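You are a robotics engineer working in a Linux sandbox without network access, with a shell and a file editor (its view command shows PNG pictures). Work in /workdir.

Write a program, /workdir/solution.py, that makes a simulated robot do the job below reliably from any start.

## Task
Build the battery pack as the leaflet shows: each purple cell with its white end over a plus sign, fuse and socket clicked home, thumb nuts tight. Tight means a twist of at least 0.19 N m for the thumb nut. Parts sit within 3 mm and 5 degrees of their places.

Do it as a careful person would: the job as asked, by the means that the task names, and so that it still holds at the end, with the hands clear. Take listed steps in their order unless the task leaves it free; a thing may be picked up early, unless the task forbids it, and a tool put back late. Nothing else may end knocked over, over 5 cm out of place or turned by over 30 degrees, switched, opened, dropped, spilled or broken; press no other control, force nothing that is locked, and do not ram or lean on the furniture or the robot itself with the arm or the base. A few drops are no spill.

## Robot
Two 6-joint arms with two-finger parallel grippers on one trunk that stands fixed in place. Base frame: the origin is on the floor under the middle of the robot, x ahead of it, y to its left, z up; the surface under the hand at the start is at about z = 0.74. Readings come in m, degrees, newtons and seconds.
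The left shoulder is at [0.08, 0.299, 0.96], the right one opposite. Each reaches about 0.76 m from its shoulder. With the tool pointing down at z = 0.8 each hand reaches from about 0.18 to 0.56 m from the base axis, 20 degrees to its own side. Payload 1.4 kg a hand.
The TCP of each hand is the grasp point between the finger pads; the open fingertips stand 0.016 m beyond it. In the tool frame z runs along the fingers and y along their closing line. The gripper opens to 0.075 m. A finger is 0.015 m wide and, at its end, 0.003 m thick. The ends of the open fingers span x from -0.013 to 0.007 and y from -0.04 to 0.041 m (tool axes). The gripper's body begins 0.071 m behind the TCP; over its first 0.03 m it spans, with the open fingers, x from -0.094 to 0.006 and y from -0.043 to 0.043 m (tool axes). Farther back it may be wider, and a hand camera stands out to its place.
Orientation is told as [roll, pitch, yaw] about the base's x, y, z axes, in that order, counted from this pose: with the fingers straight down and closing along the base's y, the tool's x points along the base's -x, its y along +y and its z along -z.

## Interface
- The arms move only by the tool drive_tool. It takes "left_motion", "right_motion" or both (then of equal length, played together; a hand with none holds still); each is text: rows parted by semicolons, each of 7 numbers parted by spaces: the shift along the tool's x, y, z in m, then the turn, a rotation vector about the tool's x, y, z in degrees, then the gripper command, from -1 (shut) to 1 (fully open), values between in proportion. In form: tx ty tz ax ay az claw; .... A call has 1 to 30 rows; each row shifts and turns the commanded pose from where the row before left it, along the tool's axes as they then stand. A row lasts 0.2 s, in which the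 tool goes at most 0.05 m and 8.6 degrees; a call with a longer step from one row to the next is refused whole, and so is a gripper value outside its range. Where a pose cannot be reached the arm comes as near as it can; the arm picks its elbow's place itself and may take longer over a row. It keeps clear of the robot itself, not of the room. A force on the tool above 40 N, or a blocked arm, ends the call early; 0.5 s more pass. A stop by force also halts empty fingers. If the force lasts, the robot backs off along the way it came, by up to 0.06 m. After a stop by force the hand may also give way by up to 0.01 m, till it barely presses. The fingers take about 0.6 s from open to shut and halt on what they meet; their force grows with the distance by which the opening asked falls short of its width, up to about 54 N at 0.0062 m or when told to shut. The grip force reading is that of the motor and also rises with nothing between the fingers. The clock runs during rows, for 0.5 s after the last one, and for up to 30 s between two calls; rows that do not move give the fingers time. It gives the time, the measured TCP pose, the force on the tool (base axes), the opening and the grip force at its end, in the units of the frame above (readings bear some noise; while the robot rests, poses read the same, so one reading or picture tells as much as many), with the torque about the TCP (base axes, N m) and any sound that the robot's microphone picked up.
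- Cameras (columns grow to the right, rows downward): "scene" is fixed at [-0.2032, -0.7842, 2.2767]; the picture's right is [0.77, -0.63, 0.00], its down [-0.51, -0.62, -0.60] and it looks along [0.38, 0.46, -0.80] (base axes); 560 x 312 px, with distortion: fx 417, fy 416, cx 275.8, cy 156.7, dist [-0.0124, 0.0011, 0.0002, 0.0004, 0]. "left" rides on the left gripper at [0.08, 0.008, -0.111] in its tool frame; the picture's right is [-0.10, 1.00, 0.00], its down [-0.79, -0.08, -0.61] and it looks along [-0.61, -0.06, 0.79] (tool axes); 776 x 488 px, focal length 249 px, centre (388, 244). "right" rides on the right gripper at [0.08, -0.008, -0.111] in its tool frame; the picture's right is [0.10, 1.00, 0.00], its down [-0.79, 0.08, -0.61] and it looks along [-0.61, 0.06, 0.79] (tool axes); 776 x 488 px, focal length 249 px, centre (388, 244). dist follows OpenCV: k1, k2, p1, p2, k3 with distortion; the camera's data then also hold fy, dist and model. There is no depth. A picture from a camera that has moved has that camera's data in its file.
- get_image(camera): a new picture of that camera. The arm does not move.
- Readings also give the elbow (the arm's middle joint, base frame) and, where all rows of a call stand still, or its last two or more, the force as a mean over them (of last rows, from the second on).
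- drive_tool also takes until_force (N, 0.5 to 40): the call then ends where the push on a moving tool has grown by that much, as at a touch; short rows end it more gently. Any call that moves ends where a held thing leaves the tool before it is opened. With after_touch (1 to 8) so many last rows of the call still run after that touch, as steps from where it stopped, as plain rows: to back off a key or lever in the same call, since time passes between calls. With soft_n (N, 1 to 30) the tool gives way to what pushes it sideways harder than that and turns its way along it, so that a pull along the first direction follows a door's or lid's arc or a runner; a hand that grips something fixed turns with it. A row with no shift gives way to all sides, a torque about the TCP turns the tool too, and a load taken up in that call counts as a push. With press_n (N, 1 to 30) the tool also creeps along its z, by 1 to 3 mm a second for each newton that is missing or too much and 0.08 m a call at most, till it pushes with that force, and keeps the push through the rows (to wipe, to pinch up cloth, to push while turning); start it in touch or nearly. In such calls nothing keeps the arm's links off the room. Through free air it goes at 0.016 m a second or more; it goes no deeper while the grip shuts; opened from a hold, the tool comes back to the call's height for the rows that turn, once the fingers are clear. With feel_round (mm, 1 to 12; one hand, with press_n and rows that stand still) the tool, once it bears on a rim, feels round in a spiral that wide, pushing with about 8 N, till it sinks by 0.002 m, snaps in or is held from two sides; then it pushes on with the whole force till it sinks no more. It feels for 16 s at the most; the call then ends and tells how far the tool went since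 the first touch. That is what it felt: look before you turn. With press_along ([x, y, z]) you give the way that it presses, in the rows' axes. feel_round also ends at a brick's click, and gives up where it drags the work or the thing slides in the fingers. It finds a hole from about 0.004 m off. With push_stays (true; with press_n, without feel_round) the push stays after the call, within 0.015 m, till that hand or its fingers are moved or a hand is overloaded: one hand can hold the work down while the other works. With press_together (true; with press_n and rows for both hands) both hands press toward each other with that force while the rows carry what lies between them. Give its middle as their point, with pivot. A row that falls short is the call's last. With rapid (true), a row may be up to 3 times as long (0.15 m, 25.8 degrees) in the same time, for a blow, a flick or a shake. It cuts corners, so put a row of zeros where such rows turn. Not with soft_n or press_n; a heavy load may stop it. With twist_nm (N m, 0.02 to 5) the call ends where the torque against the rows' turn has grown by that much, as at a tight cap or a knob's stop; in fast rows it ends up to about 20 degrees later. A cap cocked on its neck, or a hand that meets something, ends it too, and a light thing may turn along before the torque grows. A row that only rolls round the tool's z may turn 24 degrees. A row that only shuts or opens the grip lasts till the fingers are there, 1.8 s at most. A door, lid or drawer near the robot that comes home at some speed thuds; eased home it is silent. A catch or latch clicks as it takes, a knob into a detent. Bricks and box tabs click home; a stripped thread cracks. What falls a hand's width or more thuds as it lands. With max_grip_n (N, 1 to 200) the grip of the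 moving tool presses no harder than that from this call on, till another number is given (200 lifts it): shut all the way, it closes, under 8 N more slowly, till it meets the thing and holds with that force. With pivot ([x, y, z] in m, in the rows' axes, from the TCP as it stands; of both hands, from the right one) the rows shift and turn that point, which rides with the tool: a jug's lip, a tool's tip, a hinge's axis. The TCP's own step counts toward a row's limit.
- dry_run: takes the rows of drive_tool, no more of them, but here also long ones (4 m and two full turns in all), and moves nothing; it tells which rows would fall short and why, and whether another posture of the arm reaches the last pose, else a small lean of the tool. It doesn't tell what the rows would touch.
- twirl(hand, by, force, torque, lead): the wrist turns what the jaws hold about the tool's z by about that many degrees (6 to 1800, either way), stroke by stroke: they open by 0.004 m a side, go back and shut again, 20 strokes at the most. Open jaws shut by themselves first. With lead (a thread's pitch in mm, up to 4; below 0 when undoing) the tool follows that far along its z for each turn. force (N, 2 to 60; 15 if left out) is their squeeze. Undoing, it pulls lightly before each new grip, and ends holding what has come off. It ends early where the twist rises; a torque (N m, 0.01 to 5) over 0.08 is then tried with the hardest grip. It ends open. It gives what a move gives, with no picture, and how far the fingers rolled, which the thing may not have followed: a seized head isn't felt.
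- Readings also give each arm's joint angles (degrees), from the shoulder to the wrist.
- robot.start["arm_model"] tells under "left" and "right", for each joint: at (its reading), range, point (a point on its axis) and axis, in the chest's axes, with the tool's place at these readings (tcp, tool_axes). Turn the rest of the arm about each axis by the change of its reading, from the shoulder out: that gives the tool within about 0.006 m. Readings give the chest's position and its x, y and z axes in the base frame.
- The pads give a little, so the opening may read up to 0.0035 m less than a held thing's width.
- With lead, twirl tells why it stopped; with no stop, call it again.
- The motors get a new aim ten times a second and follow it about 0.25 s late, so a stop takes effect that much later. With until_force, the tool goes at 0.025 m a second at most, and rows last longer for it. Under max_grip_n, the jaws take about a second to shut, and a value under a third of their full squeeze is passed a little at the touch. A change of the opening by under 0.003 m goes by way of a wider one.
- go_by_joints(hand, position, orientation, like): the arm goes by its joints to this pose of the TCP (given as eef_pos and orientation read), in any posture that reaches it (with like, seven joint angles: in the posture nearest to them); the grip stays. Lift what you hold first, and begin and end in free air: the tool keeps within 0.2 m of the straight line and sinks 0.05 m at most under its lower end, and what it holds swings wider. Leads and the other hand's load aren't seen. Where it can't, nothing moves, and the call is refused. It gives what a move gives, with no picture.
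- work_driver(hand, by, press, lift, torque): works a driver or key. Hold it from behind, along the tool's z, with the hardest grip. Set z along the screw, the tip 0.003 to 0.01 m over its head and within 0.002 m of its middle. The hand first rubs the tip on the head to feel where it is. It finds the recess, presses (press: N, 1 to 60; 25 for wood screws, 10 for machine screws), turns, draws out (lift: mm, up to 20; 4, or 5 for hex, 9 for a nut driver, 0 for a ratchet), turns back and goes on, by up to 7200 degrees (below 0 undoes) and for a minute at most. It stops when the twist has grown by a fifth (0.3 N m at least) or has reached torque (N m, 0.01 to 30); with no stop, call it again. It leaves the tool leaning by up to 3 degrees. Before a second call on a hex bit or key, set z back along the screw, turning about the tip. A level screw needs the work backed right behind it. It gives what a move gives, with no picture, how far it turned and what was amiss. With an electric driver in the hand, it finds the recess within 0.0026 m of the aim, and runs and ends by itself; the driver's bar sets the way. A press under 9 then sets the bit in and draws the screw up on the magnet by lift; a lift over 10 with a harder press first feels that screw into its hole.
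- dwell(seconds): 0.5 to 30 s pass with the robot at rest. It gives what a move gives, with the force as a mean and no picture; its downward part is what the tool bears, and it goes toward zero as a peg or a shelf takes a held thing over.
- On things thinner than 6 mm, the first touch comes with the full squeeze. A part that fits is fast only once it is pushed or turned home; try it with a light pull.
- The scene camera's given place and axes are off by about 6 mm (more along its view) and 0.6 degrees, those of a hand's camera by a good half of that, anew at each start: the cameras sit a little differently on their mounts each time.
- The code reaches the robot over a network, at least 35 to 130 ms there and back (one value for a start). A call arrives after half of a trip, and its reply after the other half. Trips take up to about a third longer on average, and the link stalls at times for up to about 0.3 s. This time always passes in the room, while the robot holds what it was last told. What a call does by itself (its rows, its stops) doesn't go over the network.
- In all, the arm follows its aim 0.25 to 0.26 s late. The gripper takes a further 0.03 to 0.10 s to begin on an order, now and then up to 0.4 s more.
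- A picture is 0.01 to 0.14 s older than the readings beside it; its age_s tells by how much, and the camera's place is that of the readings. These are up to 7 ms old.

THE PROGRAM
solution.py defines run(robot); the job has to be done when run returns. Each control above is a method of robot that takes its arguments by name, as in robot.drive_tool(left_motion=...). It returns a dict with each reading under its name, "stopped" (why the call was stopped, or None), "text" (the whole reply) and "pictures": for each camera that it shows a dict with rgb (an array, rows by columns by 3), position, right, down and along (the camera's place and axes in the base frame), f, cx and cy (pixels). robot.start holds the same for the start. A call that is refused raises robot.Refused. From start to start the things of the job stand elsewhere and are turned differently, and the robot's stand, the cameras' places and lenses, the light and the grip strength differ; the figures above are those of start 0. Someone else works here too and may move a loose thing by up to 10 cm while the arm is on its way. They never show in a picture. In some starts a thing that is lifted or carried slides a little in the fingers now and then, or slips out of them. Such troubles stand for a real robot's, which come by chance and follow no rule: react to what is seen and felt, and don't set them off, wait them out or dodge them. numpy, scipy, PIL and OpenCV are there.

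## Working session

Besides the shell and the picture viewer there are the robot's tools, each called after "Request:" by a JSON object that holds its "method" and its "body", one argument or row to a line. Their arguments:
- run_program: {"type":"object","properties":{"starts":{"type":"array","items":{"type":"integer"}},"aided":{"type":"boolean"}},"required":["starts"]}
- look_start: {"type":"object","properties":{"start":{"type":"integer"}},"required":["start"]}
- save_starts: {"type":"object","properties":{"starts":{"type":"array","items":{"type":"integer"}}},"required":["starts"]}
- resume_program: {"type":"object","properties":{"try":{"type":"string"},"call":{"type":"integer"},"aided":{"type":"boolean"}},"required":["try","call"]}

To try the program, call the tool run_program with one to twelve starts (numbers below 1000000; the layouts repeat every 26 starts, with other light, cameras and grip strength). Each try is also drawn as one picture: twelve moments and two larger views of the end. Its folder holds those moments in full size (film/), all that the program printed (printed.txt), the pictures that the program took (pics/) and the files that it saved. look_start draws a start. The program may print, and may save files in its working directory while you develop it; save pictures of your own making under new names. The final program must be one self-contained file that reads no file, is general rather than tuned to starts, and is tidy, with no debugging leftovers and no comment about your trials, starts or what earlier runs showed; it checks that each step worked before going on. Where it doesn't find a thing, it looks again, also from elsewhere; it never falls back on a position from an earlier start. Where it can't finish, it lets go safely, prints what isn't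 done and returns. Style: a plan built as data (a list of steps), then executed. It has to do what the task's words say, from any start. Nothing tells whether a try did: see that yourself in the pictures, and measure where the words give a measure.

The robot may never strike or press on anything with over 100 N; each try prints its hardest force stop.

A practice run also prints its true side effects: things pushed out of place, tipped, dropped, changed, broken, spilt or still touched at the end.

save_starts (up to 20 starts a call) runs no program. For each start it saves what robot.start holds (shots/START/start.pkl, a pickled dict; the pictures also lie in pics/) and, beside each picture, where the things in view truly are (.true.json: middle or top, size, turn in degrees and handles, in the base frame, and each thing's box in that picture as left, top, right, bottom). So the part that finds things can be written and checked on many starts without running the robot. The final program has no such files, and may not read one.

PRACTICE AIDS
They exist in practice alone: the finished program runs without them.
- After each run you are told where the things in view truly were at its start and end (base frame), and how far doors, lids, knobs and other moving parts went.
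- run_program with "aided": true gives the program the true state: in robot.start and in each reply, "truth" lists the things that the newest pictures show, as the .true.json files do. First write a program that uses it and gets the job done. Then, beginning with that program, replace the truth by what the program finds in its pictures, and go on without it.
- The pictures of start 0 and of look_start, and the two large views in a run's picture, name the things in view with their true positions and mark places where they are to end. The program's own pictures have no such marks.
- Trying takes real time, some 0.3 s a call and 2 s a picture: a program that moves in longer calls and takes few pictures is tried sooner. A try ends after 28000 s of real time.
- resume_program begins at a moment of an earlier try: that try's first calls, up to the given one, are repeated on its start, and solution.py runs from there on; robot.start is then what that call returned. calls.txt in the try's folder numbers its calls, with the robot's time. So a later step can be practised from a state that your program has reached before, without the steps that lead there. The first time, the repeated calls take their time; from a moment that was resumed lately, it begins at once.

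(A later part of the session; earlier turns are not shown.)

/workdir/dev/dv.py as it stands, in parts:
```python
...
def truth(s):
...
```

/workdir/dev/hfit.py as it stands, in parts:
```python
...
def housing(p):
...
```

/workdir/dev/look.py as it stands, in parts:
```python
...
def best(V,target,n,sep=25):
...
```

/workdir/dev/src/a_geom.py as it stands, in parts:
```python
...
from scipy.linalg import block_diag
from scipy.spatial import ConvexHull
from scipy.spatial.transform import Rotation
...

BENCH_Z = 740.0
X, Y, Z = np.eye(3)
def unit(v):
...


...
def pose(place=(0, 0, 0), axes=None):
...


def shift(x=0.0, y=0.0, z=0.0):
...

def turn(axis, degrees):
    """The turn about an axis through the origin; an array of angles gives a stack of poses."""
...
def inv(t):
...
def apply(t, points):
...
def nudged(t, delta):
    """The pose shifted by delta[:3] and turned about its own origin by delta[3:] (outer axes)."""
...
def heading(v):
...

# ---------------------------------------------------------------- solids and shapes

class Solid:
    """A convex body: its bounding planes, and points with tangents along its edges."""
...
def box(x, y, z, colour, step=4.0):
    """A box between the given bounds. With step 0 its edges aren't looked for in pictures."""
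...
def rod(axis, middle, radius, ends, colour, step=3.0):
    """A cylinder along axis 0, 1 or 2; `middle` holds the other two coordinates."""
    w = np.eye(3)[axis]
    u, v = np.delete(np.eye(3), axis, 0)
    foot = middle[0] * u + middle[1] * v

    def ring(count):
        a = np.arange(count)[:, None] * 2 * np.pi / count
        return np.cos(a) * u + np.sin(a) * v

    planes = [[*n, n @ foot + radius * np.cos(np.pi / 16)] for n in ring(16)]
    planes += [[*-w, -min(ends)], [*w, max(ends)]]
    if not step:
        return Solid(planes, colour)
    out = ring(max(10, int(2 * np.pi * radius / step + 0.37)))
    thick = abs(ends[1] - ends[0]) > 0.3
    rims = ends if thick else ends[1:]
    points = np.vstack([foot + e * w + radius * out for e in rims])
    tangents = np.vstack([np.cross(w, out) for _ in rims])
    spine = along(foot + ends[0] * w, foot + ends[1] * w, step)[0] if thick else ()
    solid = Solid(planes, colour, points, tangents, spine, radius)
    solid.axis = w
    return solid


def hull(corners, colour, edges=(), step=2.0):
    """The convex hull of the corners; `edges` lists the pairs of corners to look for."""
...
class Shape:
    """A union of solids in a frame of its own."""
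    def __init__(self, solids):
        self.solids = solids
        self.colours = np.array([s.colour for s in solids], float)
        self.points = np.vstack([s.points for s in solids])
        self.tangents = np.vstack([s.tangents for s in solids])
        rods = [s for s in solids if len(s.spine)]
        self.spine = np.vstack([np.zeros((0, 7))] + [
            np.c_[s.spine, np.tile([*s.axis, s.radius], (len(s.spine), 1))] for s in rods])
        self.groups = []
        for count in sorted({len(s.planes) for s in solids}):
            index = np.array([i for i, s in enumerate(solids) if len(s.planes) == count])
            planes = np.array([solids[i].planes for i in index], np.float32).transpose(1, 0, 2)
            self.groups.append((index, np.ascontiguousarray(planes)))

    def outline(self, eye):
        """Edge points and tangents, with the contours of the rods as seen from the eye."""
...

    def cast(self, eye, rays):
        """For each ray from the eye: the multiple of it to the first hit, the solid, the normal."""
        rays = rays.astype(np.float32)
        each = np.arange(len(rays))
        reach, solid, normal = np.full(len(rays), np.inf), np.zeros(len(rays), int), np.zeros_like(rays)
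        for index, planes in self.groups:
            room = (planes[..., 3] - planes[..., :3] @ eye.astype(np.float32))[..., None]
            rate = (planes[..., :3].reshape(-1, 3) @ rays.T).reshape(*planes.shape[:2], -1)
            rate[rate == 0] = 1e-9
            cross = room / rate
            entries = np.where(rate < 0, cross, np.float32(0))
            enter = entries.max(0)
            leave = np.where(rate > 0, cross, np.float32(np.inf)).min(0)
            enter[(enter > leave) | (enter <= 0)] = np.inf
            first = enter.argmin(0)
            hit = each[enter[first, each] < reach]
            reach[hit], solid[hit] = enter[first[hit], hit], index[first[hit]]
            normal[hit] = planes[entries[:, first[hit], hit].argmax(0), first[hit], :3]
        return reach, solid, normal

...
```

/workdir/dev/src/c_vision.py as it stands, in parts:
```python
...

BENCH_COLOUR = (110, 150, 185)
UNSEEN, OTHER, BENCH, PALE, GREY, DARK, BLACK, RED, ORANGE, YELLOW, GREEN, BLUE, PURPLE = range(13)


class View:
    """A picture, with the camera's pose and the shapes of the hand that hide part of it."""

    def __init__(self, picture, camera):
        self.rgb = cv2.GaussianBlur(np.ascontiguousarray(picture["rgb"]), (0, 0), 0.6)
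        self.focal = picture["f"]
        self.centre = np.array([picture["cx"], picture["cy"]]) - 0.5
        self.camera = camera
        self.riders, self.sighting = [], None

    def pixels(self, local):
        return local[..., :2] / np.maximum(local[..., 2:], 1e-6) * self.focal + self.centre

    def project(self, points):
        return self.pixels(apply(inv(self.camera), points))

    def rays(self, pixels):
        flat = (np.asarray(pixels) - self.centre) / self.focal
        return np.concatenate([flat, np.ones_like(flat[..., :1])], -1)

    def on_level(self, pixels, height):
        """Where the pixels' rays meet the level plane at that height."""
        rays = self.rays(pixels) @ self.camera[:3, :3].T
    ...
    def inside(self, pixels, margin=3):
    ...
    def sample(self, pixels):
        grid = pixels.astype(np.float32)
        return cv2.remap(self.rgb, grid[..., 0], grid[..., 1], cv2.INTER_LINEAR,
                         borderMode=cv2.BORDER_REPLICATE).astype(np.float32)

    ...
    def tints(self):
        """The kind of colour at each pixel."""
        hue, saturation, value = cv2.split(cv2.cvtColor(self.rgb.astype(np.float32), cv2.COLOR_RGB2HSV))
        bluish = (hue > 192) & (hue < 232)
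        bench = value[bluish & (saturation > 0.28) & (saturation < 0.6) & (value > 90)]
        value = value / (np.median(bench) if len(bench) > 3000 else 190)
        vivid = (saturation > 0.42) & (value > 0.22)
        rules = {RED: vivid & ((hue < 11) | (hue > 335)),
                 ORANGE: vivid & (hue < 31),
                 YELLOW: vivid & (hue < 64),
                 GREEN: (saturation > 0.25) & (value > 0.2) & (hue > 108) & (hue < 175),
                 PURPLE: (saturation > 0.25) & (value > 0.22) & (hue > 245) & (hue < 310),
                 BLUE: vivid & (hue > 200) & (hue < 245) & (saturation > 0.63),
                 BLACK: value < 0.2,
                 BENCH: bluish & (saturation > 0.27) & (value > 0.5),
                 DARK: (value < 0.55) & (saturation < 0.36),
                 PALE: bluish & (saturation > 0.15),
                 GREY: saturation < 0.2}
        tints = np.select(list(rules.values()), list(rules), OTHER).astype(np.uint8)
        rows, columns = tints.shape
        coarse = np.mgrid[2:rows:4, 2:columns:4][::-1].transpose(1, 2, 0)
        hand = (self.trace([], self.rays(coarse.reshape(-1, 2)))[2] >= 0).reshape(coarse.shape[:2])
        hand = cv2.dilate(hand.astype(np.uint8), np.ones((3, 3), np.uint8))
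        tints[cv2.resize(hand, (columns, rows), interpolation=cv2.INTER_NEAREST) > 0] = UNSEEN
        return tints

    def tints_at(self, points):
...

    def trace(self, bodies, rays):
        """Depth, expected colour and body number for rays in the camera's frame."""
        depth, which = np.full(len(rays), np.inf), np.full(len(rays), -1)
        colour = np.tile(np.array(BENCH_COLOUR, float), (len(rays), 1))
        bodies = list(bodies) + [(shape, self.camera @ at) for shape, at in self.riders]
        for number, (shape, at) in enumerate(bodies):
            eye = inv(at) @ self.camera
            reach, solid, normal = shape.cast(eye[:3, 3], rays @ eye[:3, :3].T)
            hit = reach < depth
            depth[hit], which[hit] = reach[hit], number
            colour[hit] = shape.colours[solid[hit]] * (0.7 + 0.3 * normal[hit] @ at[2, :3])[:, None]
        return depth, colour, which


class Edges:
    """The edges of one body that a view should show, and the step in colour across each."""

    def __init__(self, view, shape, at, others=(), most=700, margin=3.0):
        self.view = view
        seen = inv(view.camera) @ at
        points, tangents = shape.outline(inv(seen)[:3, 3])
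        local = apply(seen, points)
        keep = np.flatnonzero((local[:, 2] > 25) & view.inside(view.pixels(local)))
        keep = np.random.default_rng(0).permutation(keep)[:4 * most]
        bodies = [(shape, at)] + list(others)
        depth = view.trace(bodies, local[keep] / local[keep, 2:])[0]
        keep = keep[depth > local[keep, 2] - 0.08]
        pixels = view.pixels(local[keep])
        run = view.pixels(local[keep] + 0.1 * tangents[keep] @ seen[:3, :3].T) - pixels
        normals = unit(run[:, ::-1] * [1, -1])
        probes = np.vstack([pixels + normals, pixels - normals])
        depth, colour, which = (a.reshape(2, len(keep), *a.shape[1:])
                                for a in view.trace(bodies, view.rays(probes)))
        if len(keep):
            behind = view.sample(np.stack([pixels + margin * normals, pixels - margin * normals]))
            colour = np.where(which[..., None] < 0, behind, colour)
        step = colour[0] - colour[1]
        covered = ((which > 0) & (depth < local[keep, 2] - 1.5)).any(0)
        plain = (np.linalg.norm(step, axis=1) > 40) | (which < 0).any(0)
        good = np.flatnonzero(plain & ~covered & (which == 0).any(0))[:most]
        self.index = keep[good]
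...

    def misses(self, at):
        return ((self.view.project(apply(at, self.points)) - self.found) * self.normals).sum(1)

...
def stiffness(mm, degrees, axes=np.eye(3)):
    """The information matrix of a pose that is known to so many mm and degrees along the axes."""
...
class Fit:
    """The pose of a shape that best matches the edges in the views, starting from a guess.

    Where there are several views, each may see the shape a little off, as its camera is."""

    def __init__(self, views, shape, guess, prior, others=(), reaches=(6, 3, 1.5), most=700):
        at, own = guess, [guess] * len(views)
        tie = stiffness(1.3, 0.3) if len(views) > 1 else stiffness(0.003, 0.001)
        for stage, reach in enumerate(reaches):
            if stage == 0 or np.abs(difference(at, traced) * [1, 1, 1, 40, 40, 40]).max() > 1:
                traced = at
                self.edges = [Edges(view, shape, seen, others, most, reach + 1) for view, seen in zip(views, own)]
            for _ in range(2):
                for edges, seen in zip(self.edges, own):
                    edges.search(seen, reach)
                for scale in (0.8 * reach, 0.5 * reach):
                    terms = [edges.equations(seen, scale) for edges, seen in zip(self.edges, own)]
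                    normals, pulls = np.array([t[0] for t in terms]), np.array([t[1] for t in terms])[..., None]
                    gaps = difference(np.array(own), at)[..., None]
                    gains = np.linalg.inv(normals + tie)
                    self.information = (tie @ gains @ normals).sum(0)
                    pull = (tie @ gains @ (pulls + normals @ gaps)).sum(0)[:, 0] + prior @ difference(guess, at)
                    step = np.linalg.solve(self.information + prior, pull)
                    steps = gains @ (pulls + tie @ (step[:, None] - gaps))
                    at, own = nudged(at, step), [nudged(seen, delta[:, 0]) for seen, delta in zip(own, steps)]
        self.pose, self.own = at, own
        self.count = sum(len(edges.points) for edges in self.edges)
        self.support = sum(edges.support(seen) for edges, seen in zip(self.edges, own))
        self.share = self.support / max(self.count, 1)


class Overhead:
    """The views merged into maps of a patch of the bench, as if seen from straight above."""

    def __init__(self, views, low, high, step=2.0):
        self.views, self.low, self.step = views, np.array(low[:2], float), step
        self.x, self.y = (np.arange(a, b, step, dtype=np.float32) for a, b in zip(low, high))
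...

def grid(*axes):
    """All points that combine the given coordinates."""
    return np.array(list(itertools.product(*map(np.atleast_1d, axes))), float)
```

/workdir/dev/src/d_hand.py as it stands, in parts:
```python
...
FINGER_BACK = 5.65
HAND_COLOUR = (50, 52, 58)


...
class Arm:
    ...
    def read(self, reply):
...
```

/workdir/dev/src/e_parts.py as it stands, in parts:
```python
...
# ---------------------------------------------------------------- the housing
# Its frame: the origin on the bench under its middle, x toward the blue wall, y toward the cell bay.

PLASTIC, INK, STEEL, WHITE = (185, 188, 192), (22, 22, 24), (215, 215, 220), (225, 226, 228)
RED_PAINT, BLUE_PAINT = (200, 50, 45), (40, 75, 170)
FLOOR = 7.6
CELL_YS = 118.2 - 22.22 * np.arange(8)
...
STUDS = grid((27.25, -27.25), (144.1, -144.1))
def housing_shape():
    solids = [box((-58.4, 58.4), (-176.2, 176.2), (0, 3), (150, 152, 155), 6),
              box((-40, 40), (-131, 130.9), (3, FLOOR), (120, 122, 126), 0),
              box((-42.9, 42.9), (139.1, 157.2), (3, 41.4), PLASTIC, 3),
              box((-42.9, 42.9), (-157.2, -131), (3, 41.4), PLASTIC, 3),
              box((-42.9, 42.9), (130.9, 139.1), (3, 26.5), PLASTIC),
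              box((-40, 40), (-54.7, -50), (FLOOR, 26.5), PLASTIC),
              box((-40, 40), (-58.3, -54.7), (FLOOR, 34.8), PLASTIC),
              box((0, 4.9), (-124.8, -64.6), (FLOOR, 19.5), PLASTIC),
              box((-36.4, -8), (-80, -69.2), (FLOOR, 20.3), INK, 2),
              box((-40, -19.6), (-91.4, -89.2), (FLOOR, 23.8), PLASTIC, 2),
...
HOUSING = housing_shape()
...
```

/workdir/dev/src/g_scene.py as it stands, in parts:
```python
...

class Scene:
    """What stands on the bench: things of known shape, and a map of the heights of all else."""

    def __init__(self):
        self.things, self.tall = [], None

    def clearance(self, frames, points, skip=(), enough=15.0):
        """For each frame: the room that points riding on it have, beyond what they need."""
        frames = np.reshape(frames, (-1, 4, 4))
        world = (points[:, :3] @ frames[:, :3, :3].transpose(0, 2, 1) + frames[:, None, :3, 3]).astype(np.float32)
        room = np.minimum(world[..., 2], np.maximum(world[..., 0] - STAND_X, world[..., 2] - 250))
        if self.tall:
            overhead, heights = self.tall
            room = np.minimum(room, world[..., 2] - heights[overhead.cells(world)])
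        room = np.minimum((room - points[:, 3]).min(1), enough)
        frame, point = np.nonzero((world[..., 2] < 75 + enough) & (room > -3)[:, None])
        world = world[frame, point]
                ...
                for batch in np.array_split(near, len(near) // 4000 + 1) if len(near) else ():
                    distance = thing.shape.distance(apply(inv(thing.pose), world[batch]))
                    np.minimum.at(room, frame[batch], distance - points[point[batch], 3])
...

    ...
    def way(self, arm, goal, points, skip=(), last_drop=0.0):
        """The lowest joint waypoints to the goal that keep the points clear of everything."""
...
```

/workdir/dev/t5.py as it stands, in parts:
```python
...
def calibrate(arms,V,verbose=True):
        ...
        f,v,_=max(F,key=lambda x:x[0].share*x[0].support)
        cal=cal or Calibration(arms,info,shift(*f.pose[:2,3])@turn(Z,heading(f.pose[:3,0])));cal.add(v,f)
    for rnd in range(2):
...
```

View /workdir/v/a.png

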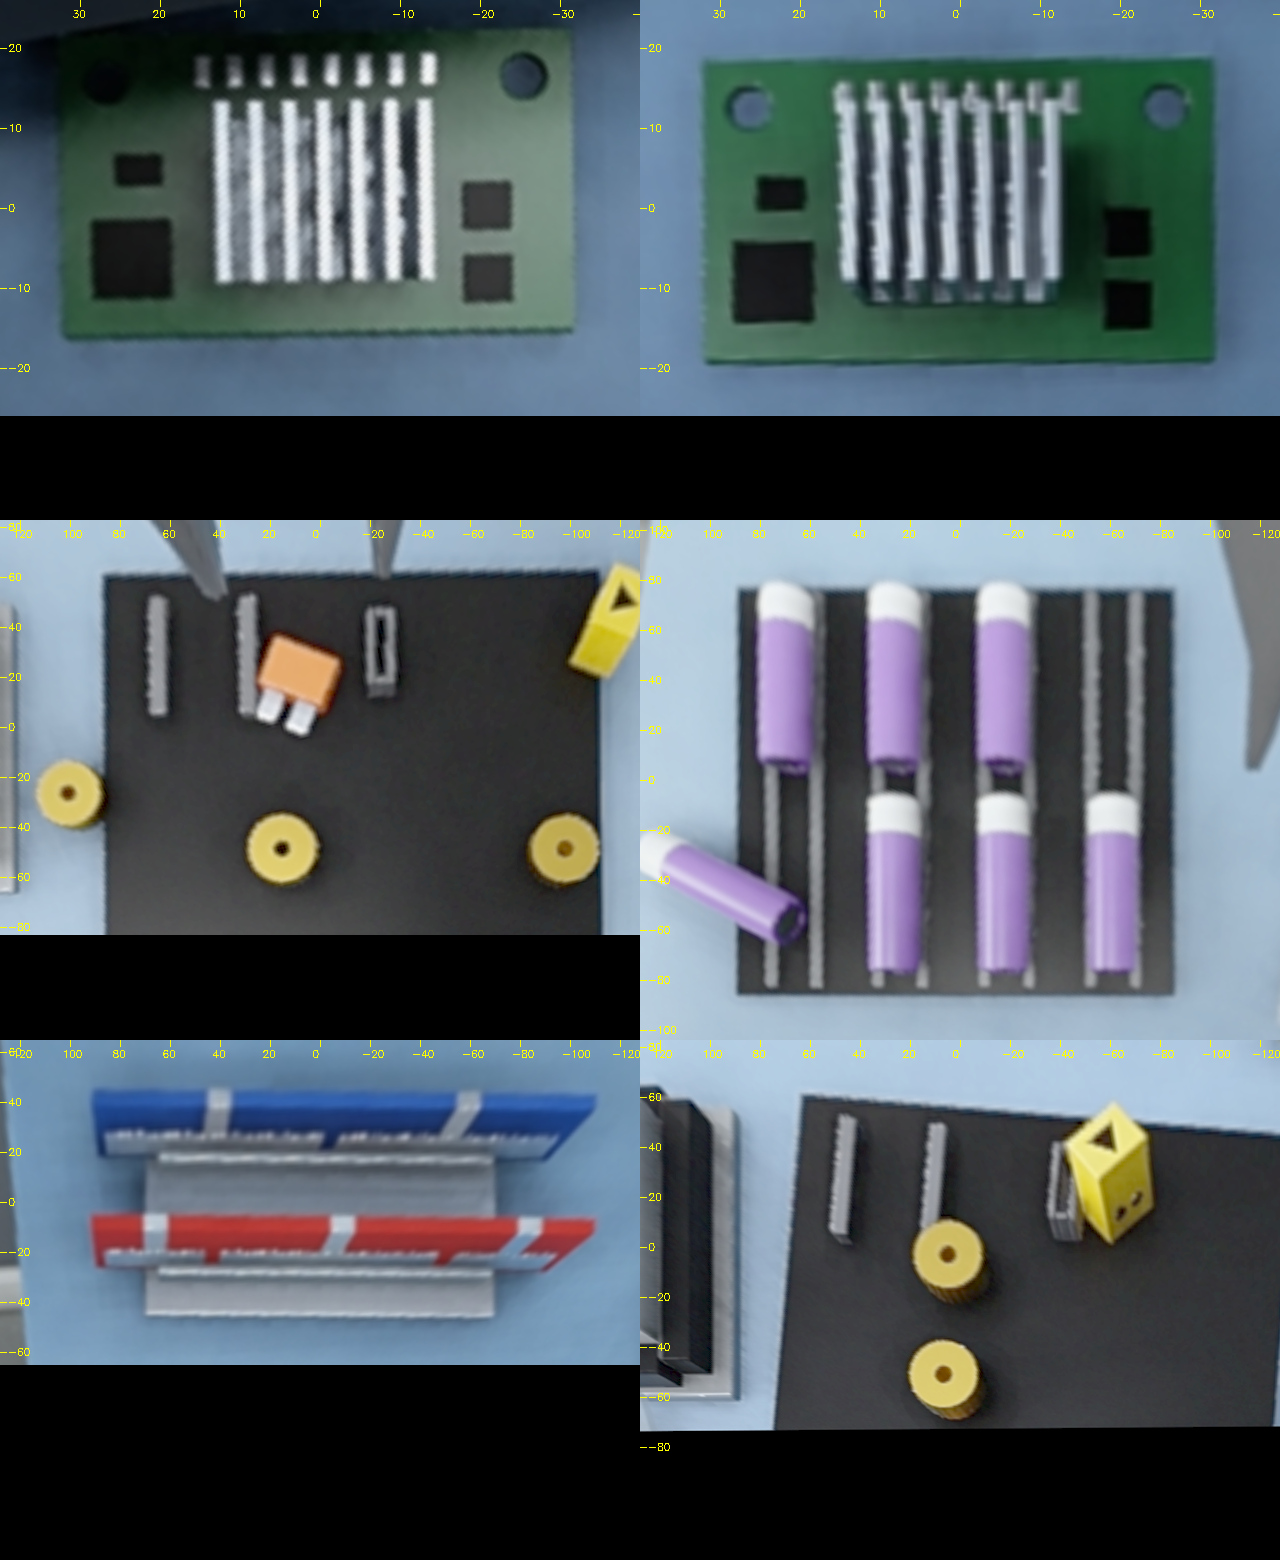

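```bash
cd /workdir/dev; python - <<'E'
p='src/a_geom.py';s=open(p).read()
s=s.replace("colour","paint").replace("self.paints = np.array([s.paint for s in solids], float)","self.paints = np.array([s.paint for s in solids])")
open(p,'w').write(s)

p='src/c_vision.py';s=open(p).read()
s=s.replace('''BENCH_COLOUR = (110, 150, 185)
UNSEEN, OTHER, BENCH, PALE, GREY, DARK, BLACK, RED, ORANGE, YELLOW, GREEN, BLUE, PURPLE = range(13)
''','''UNSEEN, OTHER, BENCH, PALE, GREY, DARK, BLACK, RED, ORANGE, YELLOW, GREEN, BLUE, PURPLE = range(13)
# What things are made of: a typical colour, and the tints that it shows in pictures, the usual one first.
PAINTS = {
    "background": ((110, 150, 185), (UNSEEN, *range(1, 13))),
    "hand": ((50, 52, 58), (UNSEEN, DARK, BLACK, GREY)),
    "plastic": ((185, 188, 192), (GREY, PALE, DARK)),
    "base": ((150, 152, 155), (GREY, PALE, DARK)),
    "floor": ((120, 122, 126), (GREY, PALE, DARK)),
    "steel": ((215, 215, 220), (GREY, PALE, DARK, BENCH, OTHER)),
    "white": ((225, 226, 228), (GREY, PALE)),
    "hole": ((100, 125, 150), (UNSEEN, *range(1, 13))),
    "ink": ((22, 22, 24), (BLACK, DARK)),
    "slate": ((62, 65, 72), (DARK, BLACK, GREY)),
    "red": ((200, 50, 45), (RED,)),
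    "blue": ((40, 75, 170), (BLUE,)),
    "purple": ((135, 70, 190), (PURPLE,)),
    "orange": ((220, 100, 30), (ORANGE, RED)),
    "yellow": ((205, 175, 25), (YELLOW,)),
    "brass": ((150, 115, 25), (YELLOW, ORANGE, BLACK, OTHER)),
    "bore": ((50, 30, 5), (UNSEEN, *range(1, 13))),
    "green": ((50, 115, 65), (GREEN,))}
PAINT_COLOURS = np.array([colour for colour, _ in PAINTS.values()], float)
PAINT_TINTS = np.array([np.isin(np.arange(13), tints) for _, tints in PAINTS.values()])
USUAL_TINTS = np.array([tints[0] for _, tints in PAINTS.values()])
''')
s=s.replace('''rays(coarse.reshape(-1, 2)))[2] >= 0)''','''rays(coarse.reshape(-1, 2)))[1] >= 0)''')
a=s.index('    def trace(');b=s.index('    def misses(')
s=s[:a]+'''    def trace(self, bodies, rays):
        """Depth, body number, paint and expected colour for rays in the camera's frame."""
        depth, which = np.full(len(rays), np.inf), np.full(len(rays), -1)
        paint, light = np.zeros(len(rays), int), np.ones(len(rays))
        bodies = list(bodies) + [(shape, self.camera @ at) for shape, at in self.riders]
        for number, (shape, at) in enumerate(bodies):
            eye = inv(at) @ self.camera
            turned = rays @ eye[:3, :3].T
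            near = np.flatnonzero(shape.may_meet(eye[:3, 3], turned))
            if len(near):
                reach, solid, normal = shape.cast(eye[:3, 3], turned[near])
                first = reach < depth[near]
                hit = near[first]
                depth[hit], which[hit] = reach[first], number
                paint[hit] = np.array([list(PAINTS).index(name) for name in shape.paints])[solid[first]]
                light[hit] = 0.7 + 0.3 * normal[first] @ at[2, :3]
        return depth, which, paint, PAINT_COLOURS[paint] * light[:, None]


class Edges:
    """The edges of one body that a view should show, and what lies on either side of each."""

    SIDES = np.array([1, -1])[:, None, None]

    def __init__(self, view, shape, at, others=(), most=700, margin=3.0):
        self.view = view
        seen = inv(view.camera) @ at
        points, tangents = shape.outline(inv(seen)[:3, 3])
        local = apply(seen, points)
        keep = np.flatnonzero((local[:, 2] > 25) & view.inside(view.pixels(local)))
        keep = np.random.default_rng(0).permutation(keep)[:4 * most]
        bodies = [(shape, at)] + list(others)
        depth = view.trace(bodies, local[keep] / local[keep, 2:])[0]
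        keep = keep[depth > local[keep, 2] - 0.08]
        pixels = view.pixels(local[keep])
        run = view.pixels(local[keep] + 0.1 * tangents[keep] @ seen[:3, :3].T) - pixels
        normals = unit(run[:, ::-1] * [1, -1])
        probes = (pixels + self.SIDES * normals).reshape(-1, 2)
        depth, which, paint, colour = (a.reshape(2, len(keep), *a.shape[1:])
                                       for a in view.trace(bodies, view.rays(probes)))
        colour = np.where(paint[..., None] == 0, view.sample(pixels + margin * self.SIDES * normals), colour)
        step = colour[0] - colour[1]
        covered = ((which > 0) & (depth < local[keep, 2] - 1.5)).any(0)
        plain = (np.linalg.norm(step, axis=1) > 40) | (which < 0).any(0)
        good = np.flatnonzero(plain & ~covered & (which == 0).any(0))[:most]
        self.index, self.paint = keep[good], paint[:, good]
        self.points, self.normals, self.step = points[self.index], normals[good], step[good]
        self.found, self.weight = pixels[good], np.zeros(len(good))

    def tints_agree(self, at, moves):
        """For each move in the picture, side and edge: whether the tint there is what it should be."""
        allowed = PAINT_TINTS[self.paint]
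        for side in (0, 1):
            bare = np.flatnonzero(self.paint[side] == 0)
            allowed[side, bare, USUAL_TINTS[self.paint[1 - side, bare]]] = False
        probes = self.view.project(apply(at, self.points)) + 1.7 * self.SIDES * self.normals
        column, row = np.moveaxis(np.rint(probes).astype(int) + np.array(moves, int)[:, None, None], -1, 0)
        rows, columns = self.view.tints.shape
        tints = self.view.tints[row.clip(0, rows - 1), column.clip(0, columns - 1)]
        return allowed[[[0], [1]], np.arange(len(self.points)), tints]

    def slid(self, at, mm):
        """The pose, moved across the view by `mm` at most, at which the tints agree best."""
        if len(self.points) < 8:
            return at
        middle = apply(at, self.points.mean(0))
        scale = apply(inv(self.view.camera), middle)[2] / self.view.focal
        stride = max(1, int(mm / scale / 6))
        moves = grid(*[np.arange(-7, 8) * stride] * 2)
        moves = moves[np.hypot(*moves.T) * scale < mm]
        score = self.tints_agree(at, moves).mean((1, 2)) - 0.003 * np.hypot(*moves.T) * scale
        return shift(*self.view.camera[:3, :2] @ moves[score.argmax()] * scale) @ at

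    def search(self, at, reach):
        """Finds each edge within `reach` pixels of where the pose puts it."""
        pixels = self.view.project(apply(at, self.points))
        offsets = np.arange(-reach - 1, reach + 1.1, 0.5)
        profile = self.view.sample(pixels[:, None] + offsets[:, None] * self.normals[:, None])
        change = profile[:, 2:] - profile[:, :-2]
        slope = (change * unit(self.step)[:, None]).sum(2)
        slope *= np.clip(slope / (np.linalg.norm(change, axis=2) + 1e-6) / 0.7, 0, 1)
        before, here, after = slope[:, :-2], slope[:, 1:-1], slope[:, 2:]
        offsets = offsets[2:-2]
        full = 0.3 * np.maximum(np.linalg.norm(self.step, axis=1, keepdims=True), 30)
        strength = np.minimum(here / full, 1) * ((here > before) & (here >= after) & (here > 4))
        peak = (strength * np.exp(-0.7 * (offsets / reach) ** 2)).argmax(1)
        pick = np.arange(len(peak)), peak
        bend = np.minimum(before[pick] - 2 * here[pick] + after[pick], -1e-6)
        fine = np.clip(0.25 * (before[pick] - after[pick]) / bend, -0.3, 0.3)
        self.found = pixels + (offsets[peak] + fine)[:, None] * self.normals
        self.weight = np.clip((strength[pick] - 0.15) / 0.5, 0, 1)

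'''+s[b:]
s=s.replace('''        grid = pixels.astype(np.float32)
        return cv2.remap(self.rgb, grid[..., 0], grid[..., 1], cv2.INTER_LINEAR,''','''        if not pixels.size:
            return np.zeros((*pixels.shape[:-1], 3))
        pixels = pixels.astype(np.float32)
        return cv2.remap(self.rgb, pixels[..., 0], pixels[..., 1], cv2.INTER_LINEAR,''')
s=s.replace('''    Where there are several views, each may see the shape a little off, as its camera is."""

    def __init__(self, views, shape, guess, prior, others=(), reaches=(6, 3, 1.5), most=700):
        at, own = guess, [guess] * len(views)
        tie = stiffness(1.3, 0.3) if len(views) > 1 else stiffness(0.003, 0.001)
''','''    Where there are several views, each may see the shape a little off, as its camera is.
    With `slide`, the colours first place it in each view, within so many mm."""

    def __init__(self, views, shape, guess, prior, others=(), reaches=(6, 3, 1.5), most=700, slide=0):
        own = [Edges(view, shape, guess, others, 120).slid(guess, slide) if slide else guess for view in views]
        at = own[0] if len(views) == 1 else guess
        firm = stiffness(1.4, 0.3) if len(views) > 1 else stiffness(0.003, 0.001)
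''')
s=s.replace('''                    gains = np.linalg.inv(normals + tie)
''','''                    apart = np.linalg.norm(gaps[:, :3], axis=1, keepdims=True)
                    tie = firm / (1 + (apart / max(3, np.median(apart))) ** 2)
                    gains = np.linalg.inv(normals + tie)
''')
s=s.replace('''        self.share = self.support / max(self.count, 1)
''','''        self.share = self.support / max(self.count, 1)

    @functools.cached_property
    def agreement(self):
        """The share of the edges that have the right tints on both sides."""
        return sum(edges.tints_agree(seen, [(0, 0)]).all(1).sum()
                   for edges, seen in zip(self.edges, self.own)) / max(self.count, 1)
''')
a=s.index('def grid(');g=s[a:];s=s[:a].rstrip()+'\n'
open(p,'w').write(s)

p='src/a_geom.py';s=open(p).read()
s=s.replace('''# ---------------------------------------------------------------- solids''',g+'''

# ---------------------------------------------------------------- solids''')
s=s.replace('''    def __init__(self, planes, paint, points=(), tangents=(), spine=(), radius=0.0):
        self.planes, self.paint, self.radius = np.array(planes, float), paint, radius''','''    def __init__(self, planes, corners, paint, points=(), tangents=(), spine=(), radius=0.0):
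        self.planes, self.corners, self.paint, self.radius = np.array(planes, float), corners, paint, radius''')
s=s.replace("return Solid(planes, paint, *[np.vstack(e) for e in zip(*edges)])","return Solid(planes, grid(*bounds), paint, *[np.vstack(e) for e in zip(*edges)])")
s=s.replace('''    if not step:
        return Solid(planes, paint)''','''    corners = np.vstack([foot + e * w + radius * ring(16) for e in ends])
    if not step:
        return Solid(planes, corners, paint)''').replace("Solid(planes, paint, points,","Solid(planes, corners, paint, points,").replace("return Solid(planes, paint, *[np.vstack(e) for e in zip(*lines)])","return Solid(planes, corners, paint, *[np.vstack(e) for e in zip(*lines)])")
s=s.replace('''        self.points = np.vstack([s.points''','''        self.corners = np.vstack([s.corners for s in solids])
        self.bounds = np.array([self.corners.min(0), self.corners.max(0)])
        self.points = np.vstack([s.points''')
s=s.replace('''    def cast(self, eye, rays):''','''    def may_meet(self, eye, rays):
        """Which rays from the eye pass through the shape's bounding box."""
        cross = (self.bounds - eye)[:, None] / np.where(rays == 0, 1e-9, rays)
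        return np.maximum(cross.min(0).max(1), 0) <= cross.max(0).min(1) + 1e-6

    def cast(self, eye, rays):''')
open(p,'w').write(s)
p='src/d_hand.py';s=open(p).read();s=s.replace("HAND_COLOUR = (50, 52, 58)\n","").replace("HAND_COLOUR",'"hand"');open(p,'w').write(s)

p='src/e_parts.py';s=open(p).read()
a=s.index('PLASTIC, INK');b=s.index('FLOOR = ');s=s[:a]+s[b:]
for k,v in(('(150, 152, 155)','base'),('(120, 122, 126)','floor'),('PLASTIC','plastic'),('INK','ink'),('STEEL','steel'),('WHITE','white'),('RED_PAINT','red'),('BLUE_PAINT','blue')): s=s.replace(k,'"%s"'%v)
s=s.replace("the origin on the bench under its middle","the origin under the middle of its jig").replace("FLOOR = 7.6","JIG_LIFT = 2.0\nFLOOR = 7.6")
s+='''

# ---------------------------------------------------------------- the parts
# Each has its origin in its middle, and its axes as they are when it sits in the housing.

UPRIGHT = np.eye(4)
HALF_TURNS = (UPRIGHT, turn(Z, 180))


class Kind:
    """A kind of thing.

    rests: the ways it can lie on the bench. twins: the turns that leave it the same.
    likenesses: the turns that leave it looking much the same. holds: where fingers can take it,
    as (closing axis, width, how far the fingertips pass the points, points)."""

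    def __init__(self, name, solids, rests=(UPRIGHT,), twins=(UPRIGHT,), likenesses=(UPRIGHT,),
                 holds=(), unseen=(), spin=None):
        self.name, self.shape, self.body = name, Shape(solids), Shape(solids + list(unseen))
        self.rests = [shift(z=-apply(rest, self.body.corners)[:, 2].min()) @ rest for rest in rests]
        self.twins, self.likenesses, self.holds, self.spin = np.array(twins), likenesses, holds, spin
        self.tint = PAINTS[solids[0].paint][1][0]
        self.size = np.ptp(self.body.corners, axis=0)

    @functools.cached_property
    def skin(self):
        """Points on the surface, with a fourth column for the room that they need."""
        points = np.vstack([self.body.corners, self.body.points[::2]])
        points = points[np.unique(np.round(points / 3), axis=0, return_index=True)[1]]
        return np.c_[points, np.zeros(len(points))]

    def pattern(self, rest):
        """What the overhead maps show of it, and around it, when it lies that way."""
        corners = apply(rest, self.shape.corners)
        low, high = corners.min(0), corners.max(0)
        step = 2.0 if self.size.max() < 100 else 4.0
        spots = grid(*[np.arange(a - 12.3, b + 12, step) for a, b in zip(low[:2], high[:2])])
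        eye = inv(rest) @ shift(z=2000)
        reach, solid, _ = self.shape.cast(eye[:3, 3], np.c_[spots, np.full(len(spots), -2000)] @ eye[:3, :3].T)
        on, paints = np.isfinite(reach), self.shape.paints[solid]

        def entry(weight, tints, chosen, height):
            points = np.random.default_rng(0).permutation(spots[chosen])[:30]
            return weight, tints, 6 * round(height / 6 + 0.3), points

        entries = []
        for paint in dict.fromkeys(self.shape.paints):
            chosen = on & (paints == paint)
            if chosen.sum() >= 4 and PAINTS[paint][1][0] != UNSEEN:
                height = np.median(2000 * (1 - reach[chosen]))
                entries.append(entry(0.4 if entries else 1, PAINTS[paint][1][:1], chosen, height))
        apart = cKDTree(spots[on]).query(spots)[0]
        return entries + [entry(-0.7, entries[0][1], (apart > 4) & (apart < 9), entries[0][2] - 2)]


def plate(paint, tabs, strips):
    solids = [box((-2.6, 2.6), (-89.6, 89.6), (-16, 16), paint)]
    solids += [box((-2.7, 2.7), (y - 4.2, y + 4.2), (0, 16.1), "steel", 3) for y in tabs]
    solids += [box((-2.75, 2.75), strip, (-13, 0.5), "steel") for strip in strips]
    return Kind(paint + " plate", solids, rests=(UPRIGHT, turn(Y, 90)), twins=HALF_TURNS,
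                holds=[(X, 5.2, 4.5, grid(0, np.arange(-75, 76, 25), 12)),
                       (Z, 32, 1.5, grid((-0.5, 0.5), np.arange(-60, 61, 30), 0))])


BLUE_PLATE = plate("blue", (-44.4, 44.4), ((-86, -2.8), (2.8, 86)))
RED_PLATE = plate("red", (-66.7, 0, 66.7), ((-86.2, -47.3), (-41.7, 41.7), (47.3, 86.2)))
CELL = Kind(
    "cell",
    [rod(0, (0, 0), 9.2, (-32.6, 20), "purple"), rod(0, (0, 0), 9.2, (20, 32.6), "white"),
     rod(0, (0, 0), 6.6, (-32.6, -32.7), "slate")],
    rests=(UPRIGHT, turn(Y, -90), turn(Y, 90)), twins=turn(X, np.arange(-24, 25, 8)), likenesses=HALF_TURNS, spin=X,
    holds=[(Y, 18.4, 3.5, grid((0, -9, 9, -18, 18), 0, 0))])
BAR = Kind(
    "bar", [box((-10, 10), (-96.3, 96.3), (-6.9, 6.9), "slate")],
    rests=(UPRIGHT, turn(Y, 90)), twins=(*HALF_TURNS, turn(X, 180), turn(Y, 180)),
    holds=[(X, 20, 4, grid(0, np.arange(-72, 73, 24), (-1.5, 1.5))),
           (Z, 14, 4, grid((-3, 3), np.arange(-48, 49, 24), 0))])
FUSE = Kind(
    "fuse",
    [box((-13.1, 13.1), (-4.2, 4.2), (-3.7, 15), "orange", 2),
     *(box((s * 3, s * 10.3), (-0.65, 0.65), (-15, -3.7), "steel", 2) for s in (1, -1))],
    rests=(turn(X, 90), turn(X, 180), turn(Y, 90)), twins=HALF_TURNS,
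    likenesses=[shift(z=5.6) @ flip @ shift(z=-5.6) for flip in turn(Y, np.array([0, 90, 180, 270]))],
    holds=[(X, 26.2, 2.5, grid(0, (0, -1.5, 1.5), (8, 11))), (Y, 8.4, 4, grid(0, 0, (7, 10))),
           (Z, 30, 2, grid((-6.5, 6.5), 0, 0))])
SOCKET = Kind(
    "socket",
    [box((-8, 8), (-11.1, 11.1), (-15.9, 15.9), "yellow", 2),
     hull([(*corner, z) for z in (15, 16) for corner in ((-6, 0), (4, 6), (4, -6))], "ink", ((3, 4), (4, 5), (5, 3)), 1),
     *(rod(0, (y, -6.2), 2.3, (-8, -8.1), "ink") for y in (-3.8, 3.8))],
    rests=(UPRIGHT, turn(Y, 90), turn(X, 90)), likenesses=(*HALF_TURNS, turn(X, 180), turn(Y, 180)),
    holds=[(Y, 22.2, 4, grid(0, 0, (0, 7, 11))), (X, 16, 4, grid(0, 0, (0, 7, 11))), (Z, 31.8, 4, grid(0, 0, 0))])
BOARD = Kind(
    "board",
    [box((-19, 19), (-32, 32), (-10, -8.4), "green", 3), box((-10.5, 9.5), (-12, 12), (-8.4, 9.8), "steel", 2),
     *(rod(2, (13, y), 2.7, (-8.4, -8.3), "hole", 1.5) for y in (-26, 26)),
     *(box(x, y, (-8.4, -7), "ink", 2) for x, y in (
         ((-14, -4), (18, 28)), ((0, 4), (19, 25)), ((-14.7, -9), (-24, -18)), ((-5.7, 0), (-24, -18))))],
    likenesses=HALF_TURNS, holds=[(Y, 24, 4.5, grid(-0.5, 0, (1, 4))), (X, 20, 4.5, grid(-0.5, 0, (1, 4)))])
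LID = Kind(
    "lid",
    [box((-7.1, 7.1), (-48.8, 48.8), (-2.2, 18.3), "ink", 3),
     *(rod(2, stud, 7.1, (-6.5, -3), "white", 1.5) for stud in STUDS),
     *(rod(2, stud, 3.6, (-3, -2.9), "hole", 1.5) for stud in STUDS)],
    unseen=[box((-43.5, 43.5), (-157, 157), (-6.5, -3.2), "hole", 12),
            *(box((s * 40.5, s * 43.5), (-129, 129), (-18.5, -6.5), "hole", 12) for s in (1, -1))],
    twins=HALF_TURNS, holds=[(X, 14.2, 5, grid(0, (0, -18, 18, -36, 36), 8))])
NUT = Kind(
    "nut",
    [rod(2, (0, 0), 12.9, (-2.2, 7.5), "brass", 2), rod(2, (0, 0), 6.5, (-7.5, -2.2), "brass", 2),
     rod(2, (0, 0), 3.3, (7.5, 7.6), "bore", 1.5), rod(2, (0, 0), 3.3, (-7.6, -7.5), "bore", 1.5)],
    rests=(UPRIGHT, turn(X, 180), turn(X, 90)), twins=turn(Z, np.arange(0, 360, 15)), spin=Z,
    holds=[(Y, 25.8, 4, grid(0, 0, 3))])
MAT = Kind(
    "mat",
    [box((-71, 71), (-99, 99), (0, 6), "ink", 6), box((23, 54), (-16.5, -5.5), (6, 19.5), "slate", 3),
     *(box((15, 60), (y - 3, y + 3), (6, 12.5), "slate", 3) for y in (42, 78))], likenesses=HALF_TURNS)
TRAY = Kind(
    "tray",
    [box((-81, 81), (-87.5, 87.5), (0, 4), "ink", 6),
     *(box((-78, 78), (y - 2.2, y + 2.2), (4, 7), "slate", 8) for y in (-72, -54, -30, -12, 12, 30, 54, 72))],
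    likenesses=(UPRIGHT, turn(Z, 90)))
RACK = Kind("rack", [box((-22.5, 22.5), (-70, 70), (-21, -16), "base", 8),
                     *(box((s * 3.2, s * 6.5), (-65, 65), (-16, -7.5), "base", 8) for s in (1, -1))])
CASE = Kind("housing", HOUSING.solids)
'''
open(p,'w').write(s)
p='src/a_geom.py';s=open(p).read().replace("import ConvexHull","import ConvexHull, cKDTree");open(p,'w').write(s)
s=open('t5.py').read().replace("shift(*f.pose[:2,3])@","shift(*f.pose[:2,3],JIG_LIFT)@");open('t5.py','w').write(s)
s=open('hfit.py').read();s=s[:s.index('GRIP=')];open('hfit.py','w').write(s)

p='src/g_scene.py';s=open(p).read()
s=s.replace('''class Scene:
    """What''','''class Thing:
    def __init__(self, kind, at):
        self.kind, self.pose = kind, at

    @property
    def place(self):
        return self.pose[:3, 3]

    def bounds(self):
        corners = apply(self.pose, grid(*self.kind.body.bounds.T))
        return corners.min(0), corners.max(0)

    def distance(self, points):
        return self.kind.body.distance(apply(inv(self.pose), points))


class Scene:
    """What''').replace("thing.shape.distance(apply(inv(thing.pose), world[batch]))","thing.distance(world[batch])")
s=s.replace('''    def clearance(self''','''    def around(self, place, reach, skip=()):
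        """The shapes and poses of the things near a place."""
        return [(thing.kind.shape, thing.pose) for thing in self.things
                if thing not in skip and np.linalg.norm(np.clip(place, *thing.bounds()) - place) < reach]

    def clearance(self''')
open(p,'w').write(s)
E
cat > src/h_find.py <<'E'
from g_scene import *  # dev

# ---------------------------------------------------------------- finding things


def quality(fit):
    return np.sqrt(fit.share * fit.agreement) * min(1.0, fit.count / 40)


def best_views(views, place, count):
    """Views that show a place from near by, and from different sides."""
    views = [view for view in views if view.tints_at(place) != UNSEEN]
    ways = np.array([view.camera[:3, 3] - place for view in views]).reshape(-1, 3)
    cost = np.log(np.linalg.norm(ways, axis=1)) + 1.5 * np.maximum(0.75 - unit(ways)[:, 2], 0)
    chosen = []
    while len(chosen) < min(count, len(views)):
        chosen.append(cost.argmin())
        cost += 0.3 * np.exp(-np.sum((unit(ways) - unit(ways[chosen[-1]])) ** 2, 1) / 0.08)
        cost[chosen[-1]] = np.inf
    return [views[i] for i in chosen]


def squared_up(kind, at):
    """The pose with a round thing's free turn taken out."""
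    if kind.spin is None:
        return at
    options = at @ turn(kind.spin, np.arange(0, 360, 0.5))
    return options[(20 * options[:, 2, 2] + options[:, 0, 0] + 20 * options[:, 2, 0] * (kind is NUT)).argmax()]


def locate(kind, views, guess, others, mm=8.0, degrees=8.0, likenesses=True):
    """The best fit of a thing near the guess; it may be tipped, or turned so that it looks alike."""
    def attempt(at):
        return Fit(views, kind.shape, at, stiffness(mm, degrees), others, (4.5, 3, 1.5), 160, 1.6 * mm)

    fit = attempt(guess)
    if likenesses:
        fit = max([fit] + [attempt(fit.pose @ other) for other in kind.likenesses[1:]], key=quality)
        if 0.2 < quality(fit) < 0.5 and kind.size.max() < 100:
            tipped = [attempt(nudged(fit.pose, np.r_[0, 0, 3, 0.3 * axis])) for axis in (X, -X, Y, -Y)]
            fit = max([fit] + tipped, key=quality)
    fit.pose = squared_up(kind, fit.pose)
    return fit


def find(scene, overhead, wanted):
    """Looks in the overhead maps for things that the scene lacks; `wanted` tells how many of each kind.

    Gives the things that it has found, which it adds to the scene."""
    def taken(kind, place):
        return any(thing.distance([place])[0] < 0 and thing.kind.tint == kind.tint and thing.kind.holds
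                   for thing in scene.things)

    fits, found = [], []
    for kind, count in wanted.items():
        yaws = np.arange(0, 360, 8 if kind.size.max() < 100 else 3)
        matches = [(score * (0.85 if k else 1), at @ rest) for k, rest in enumerate(kind.rests)
                   for score, at in overhead.search(kind.pattern(rest), yaws, count + 8, 16)]
        matches = [match for match in sorted(matches, key=lambda match: -match[0])
                   if match[0] > 0.15 and not taken(kind, match[1][:3, 3])]
        sure, tries = [], 0
        for _, guess in matches:
            place = guess[:3, 3]
            if len(sure) == count or tries == 2 * count + 4:
                break
            if any(np.linalg.norm(place - other) < 0.4 * kind.size.max() for other in sure):
                continue
            tries += 1
            views = best_views(overhead.views, place, 4 if kind.size.max() < 100 else 6)
            if views:
                fit = locate(kind, views, guess, scene.around(place, 40 + kind.size.max() / 2))
                fits.append((quality(fit), kind, fit.pose))
                log("  ", kind.name, round(_, 2), round(fit.share, 2), round(fit.agreement, 2), fit.count, fit.pose[:3, 3].round())  # dev
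                if quality(fit) > 0.55 and all(np.linalg.norm(fit.pose[:3, 3] - other) > 12 for other in sure):
                    sure.append(fit.pose[:3, 3])
    for score, kind, at in sorted(fits, key=lambda entry: -entry[0]):
        if score > 0.33 and not taken(kind, at[:3, 3]) and sum(thing.kind is kind for thing in found) < wanted[kind]:
            found.append(Thing(kind, at))
            scene.things.append(found[-1])
    return found
E
sed -i 's/^BENCH_Z = 740.0/LOG = []  # dev\nlog = lambda *a: [f(*a) for f in LOG]  # dev\nBENCH_Z = 740.0/' src/a_geom.py
cat > tf.py <<'E'
from cl import *
from h_find import *
import a_geom
NAMES={'cell':'battery cell','blue plate':'contact plate','red plate':'contact plate','bar':'hold-down bar','lid':'pack lid','socket':'output socket','board':'control board','nut':'thumb nut','fuse':'fuse'}
def compare(things,s,verbose=True):
    T=truth(s);pairs=[]
    for n,c,d in T:
        C=[t for t in things if NAMES.get(t.kind.name)==n]
        if C: pairs.append((min(C,key=lambda t:np.linalg.norm(t.place-c)),c,d))
        else: print('MISSING',n)
    A=np.array([t.place for t,c,d in pairs]);B=np.array([c for t,c,d in pairs]);g=np.linalg.norm(A-B,axis=1)<30
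    J=np.vstack([[[1,0,-b[1]],[0,1,b[0]]] for b in B[g]]);x=np.linalg.lstsq(J,(A-B)[g,:2].ravel(),rcond=None)[0];print('frame',x[:2],x[2]*57.3)
    print(' | '.join('%s %s %d'%(t.kind.name[:4],(t.place-c-[x[0]-x[2]*c[1],x[1]+x[2]*c[0],0]).round().astype(int),(heading(t.pose[:3,0] if t.kind is not FUSE else t.pose[:3,0])-d['yaw']-x[2]*57.3+90+180)%360-180) for t,c,d in pairs))
if __name__=='__main__':
    if len(sys.argv)>2: a_geom.LOG.append(print)
    run=sys.argv[1];arms,V,H=full(run);V=V[:44];t=time.time()
    sc=Scene();sc.things=[Thing(CASE,H)];o=Overhead(V,(130,-750),(H[0,3]+170,520))
    find(sc,o,{MAT:1,TRAY:1});print(time.time()-t)
    find(sc,o,{RED_PLATE:1,BLUE_PLATE:1,CELL:8,BAR:1,FUSE:1,SOCKET:1,BOARD:1,LID:1,NUT:4});print(time.time()-t,len(sc.things))
    compare(sc.things,int(run.split('start')[1])%26)
E
rm /tmp/cal_*; export OMP_NUM_THREADS=1 OPENBLAS_NUM_THREADS=1; (python cl.py 015_start4 015_start2 > /tmp/o4 2>&1 & python cl.py 015_start0 015_start5 >/tmp/o5 2>&1; wait); tail -qn1 /tmp/o4 /tmp/o5; python tf.py 015_start0 v
```

```text
[571.73  14.37   2.  ] [(20, np.float64(1.23)), (17, np.float64(1.15))]
[411.25  19.48   2.  ] [(37, np.float64(1.24)), (48, np.float64(1.16))]
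   mat 0.56 0.62 0.91 960 [ 571. -303.   -0.]
   tray 0.42 0.2 0.76 960 [ 558. -316.    6.]
   tray 0.41 0.17 0.71 960 [ 577. -264.   -8.]
   tray 0.4 0.19 0.74 960 [ 570. -320.   -6.]
   tray 0.4 0.07 0.67 960 [ 566. -308.  -10.]
   tray 0.4 0.14 0.62 960 [ 566. -266.   -1.]
   tray 0.4 0.1 0.69 960 [ 572. -275.   -7.]
10.85481882095337
   red plate 0.57 0.76 0.65 960 [619. 312.  20.]
   blue plate 0.43 0.69 0.55 958 [663. 309.  20.]
   cell 0.78 0.83 0.87 368 [498. 402.  11.]
   cell 0.7 0.86 0.9 354 [510. 318.  11.]
   cell 0.7 0.88 0.83 370 [430. 307.  11.]
   cell 0.66 0.69 0.79 364 [683. 146.   8.]
   cell 0.64 0.83 0.81 381 [504. 360.  12.]
   cell 0.6 0.88 0.8 359 [424. 349.  12.]
   cell 0.56 0.74 0.48 363 [468. 398.  15.]
   cell 0.55 0.53 0.61 285 [449. 180.   8.]
   bar 0.47 0.1 0.98 164 [607.  53.   9.]
   bar 0.47 0.15 1.0 116 [610.  33.   6.]
   bar 0.46 0.2 1.0 210 [607.   6.   9.]
   bar 0.45 0.16 0.99 125 [608. -16.   7.]
   bar 0.43 0.24 0.71 673 [ 284. -529.    4.]
   bar 0.43 0.14 1.0 216 [606.  80.   9.]
   fuse 0.4 0.48 0.79 370 [ 679. -136.    3.]
   socket 0.6 0.27 0.4 288 [ 530. -377.   16.]
   socket 0.55 0.3 0.47 299 [ 536. -367.   13.]
   socket 0.52 0.62 0.71 405 [ 587. -346.   27.]
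   board 0.41 0.69 0.66 640 [ 396. -231.   22.]
   lid 0.53 0.15 0.2 941 [567. 209.  21.]
   lid 0.52 0.13 0.26 528 [ 510. -257.   24.]
   lid 0.5 0.2 0.47 453 [ 538. -249.   18.]
   lid 0.49 0.13 0.31 504 [ 526. -232.   15.]
   lid 0.48 0.16 0.44 457 [ 514. -243.   12.]
   lid 0.48 0.03 0.11 871 [ 536. -284.    9.]
   nut 0.89 0.76 0.97 284 [ 535. -374.   13.]
   nut 0.74 0.48 0.81 396 [492. -67.  12.]
   nut 0.73 0.58 0.84 371 [481.  -4.  12.]
   nut 0.69 0.81 0.88 291 [ 591. -411.   10.]
42.49286198616028 20
MISSING pack lid
frame [11.56  3.03] -0.2840725462087554
cell [ 0  3 -2] -179 | cell [-1  2 -1] -179 | cell [ 0  2 -2] -179 | cell [ 1  2 -1] 179 | cell [  4 -40  -1] -179 | cell [-1  1 -1] -179 | cell [-1  1 -2] -179 | cell [-1  2 -1] 4 | red  [ 0  2 -1] 0 | blue [ 0  2 -1] 0 | boar [-1 -2  1] -175 | bar [195 265   2] -164 | fuse [  7 -11  -1] 2 | sock [-2 -1  5] 0 | nut [ 0 -1  5] -44
```

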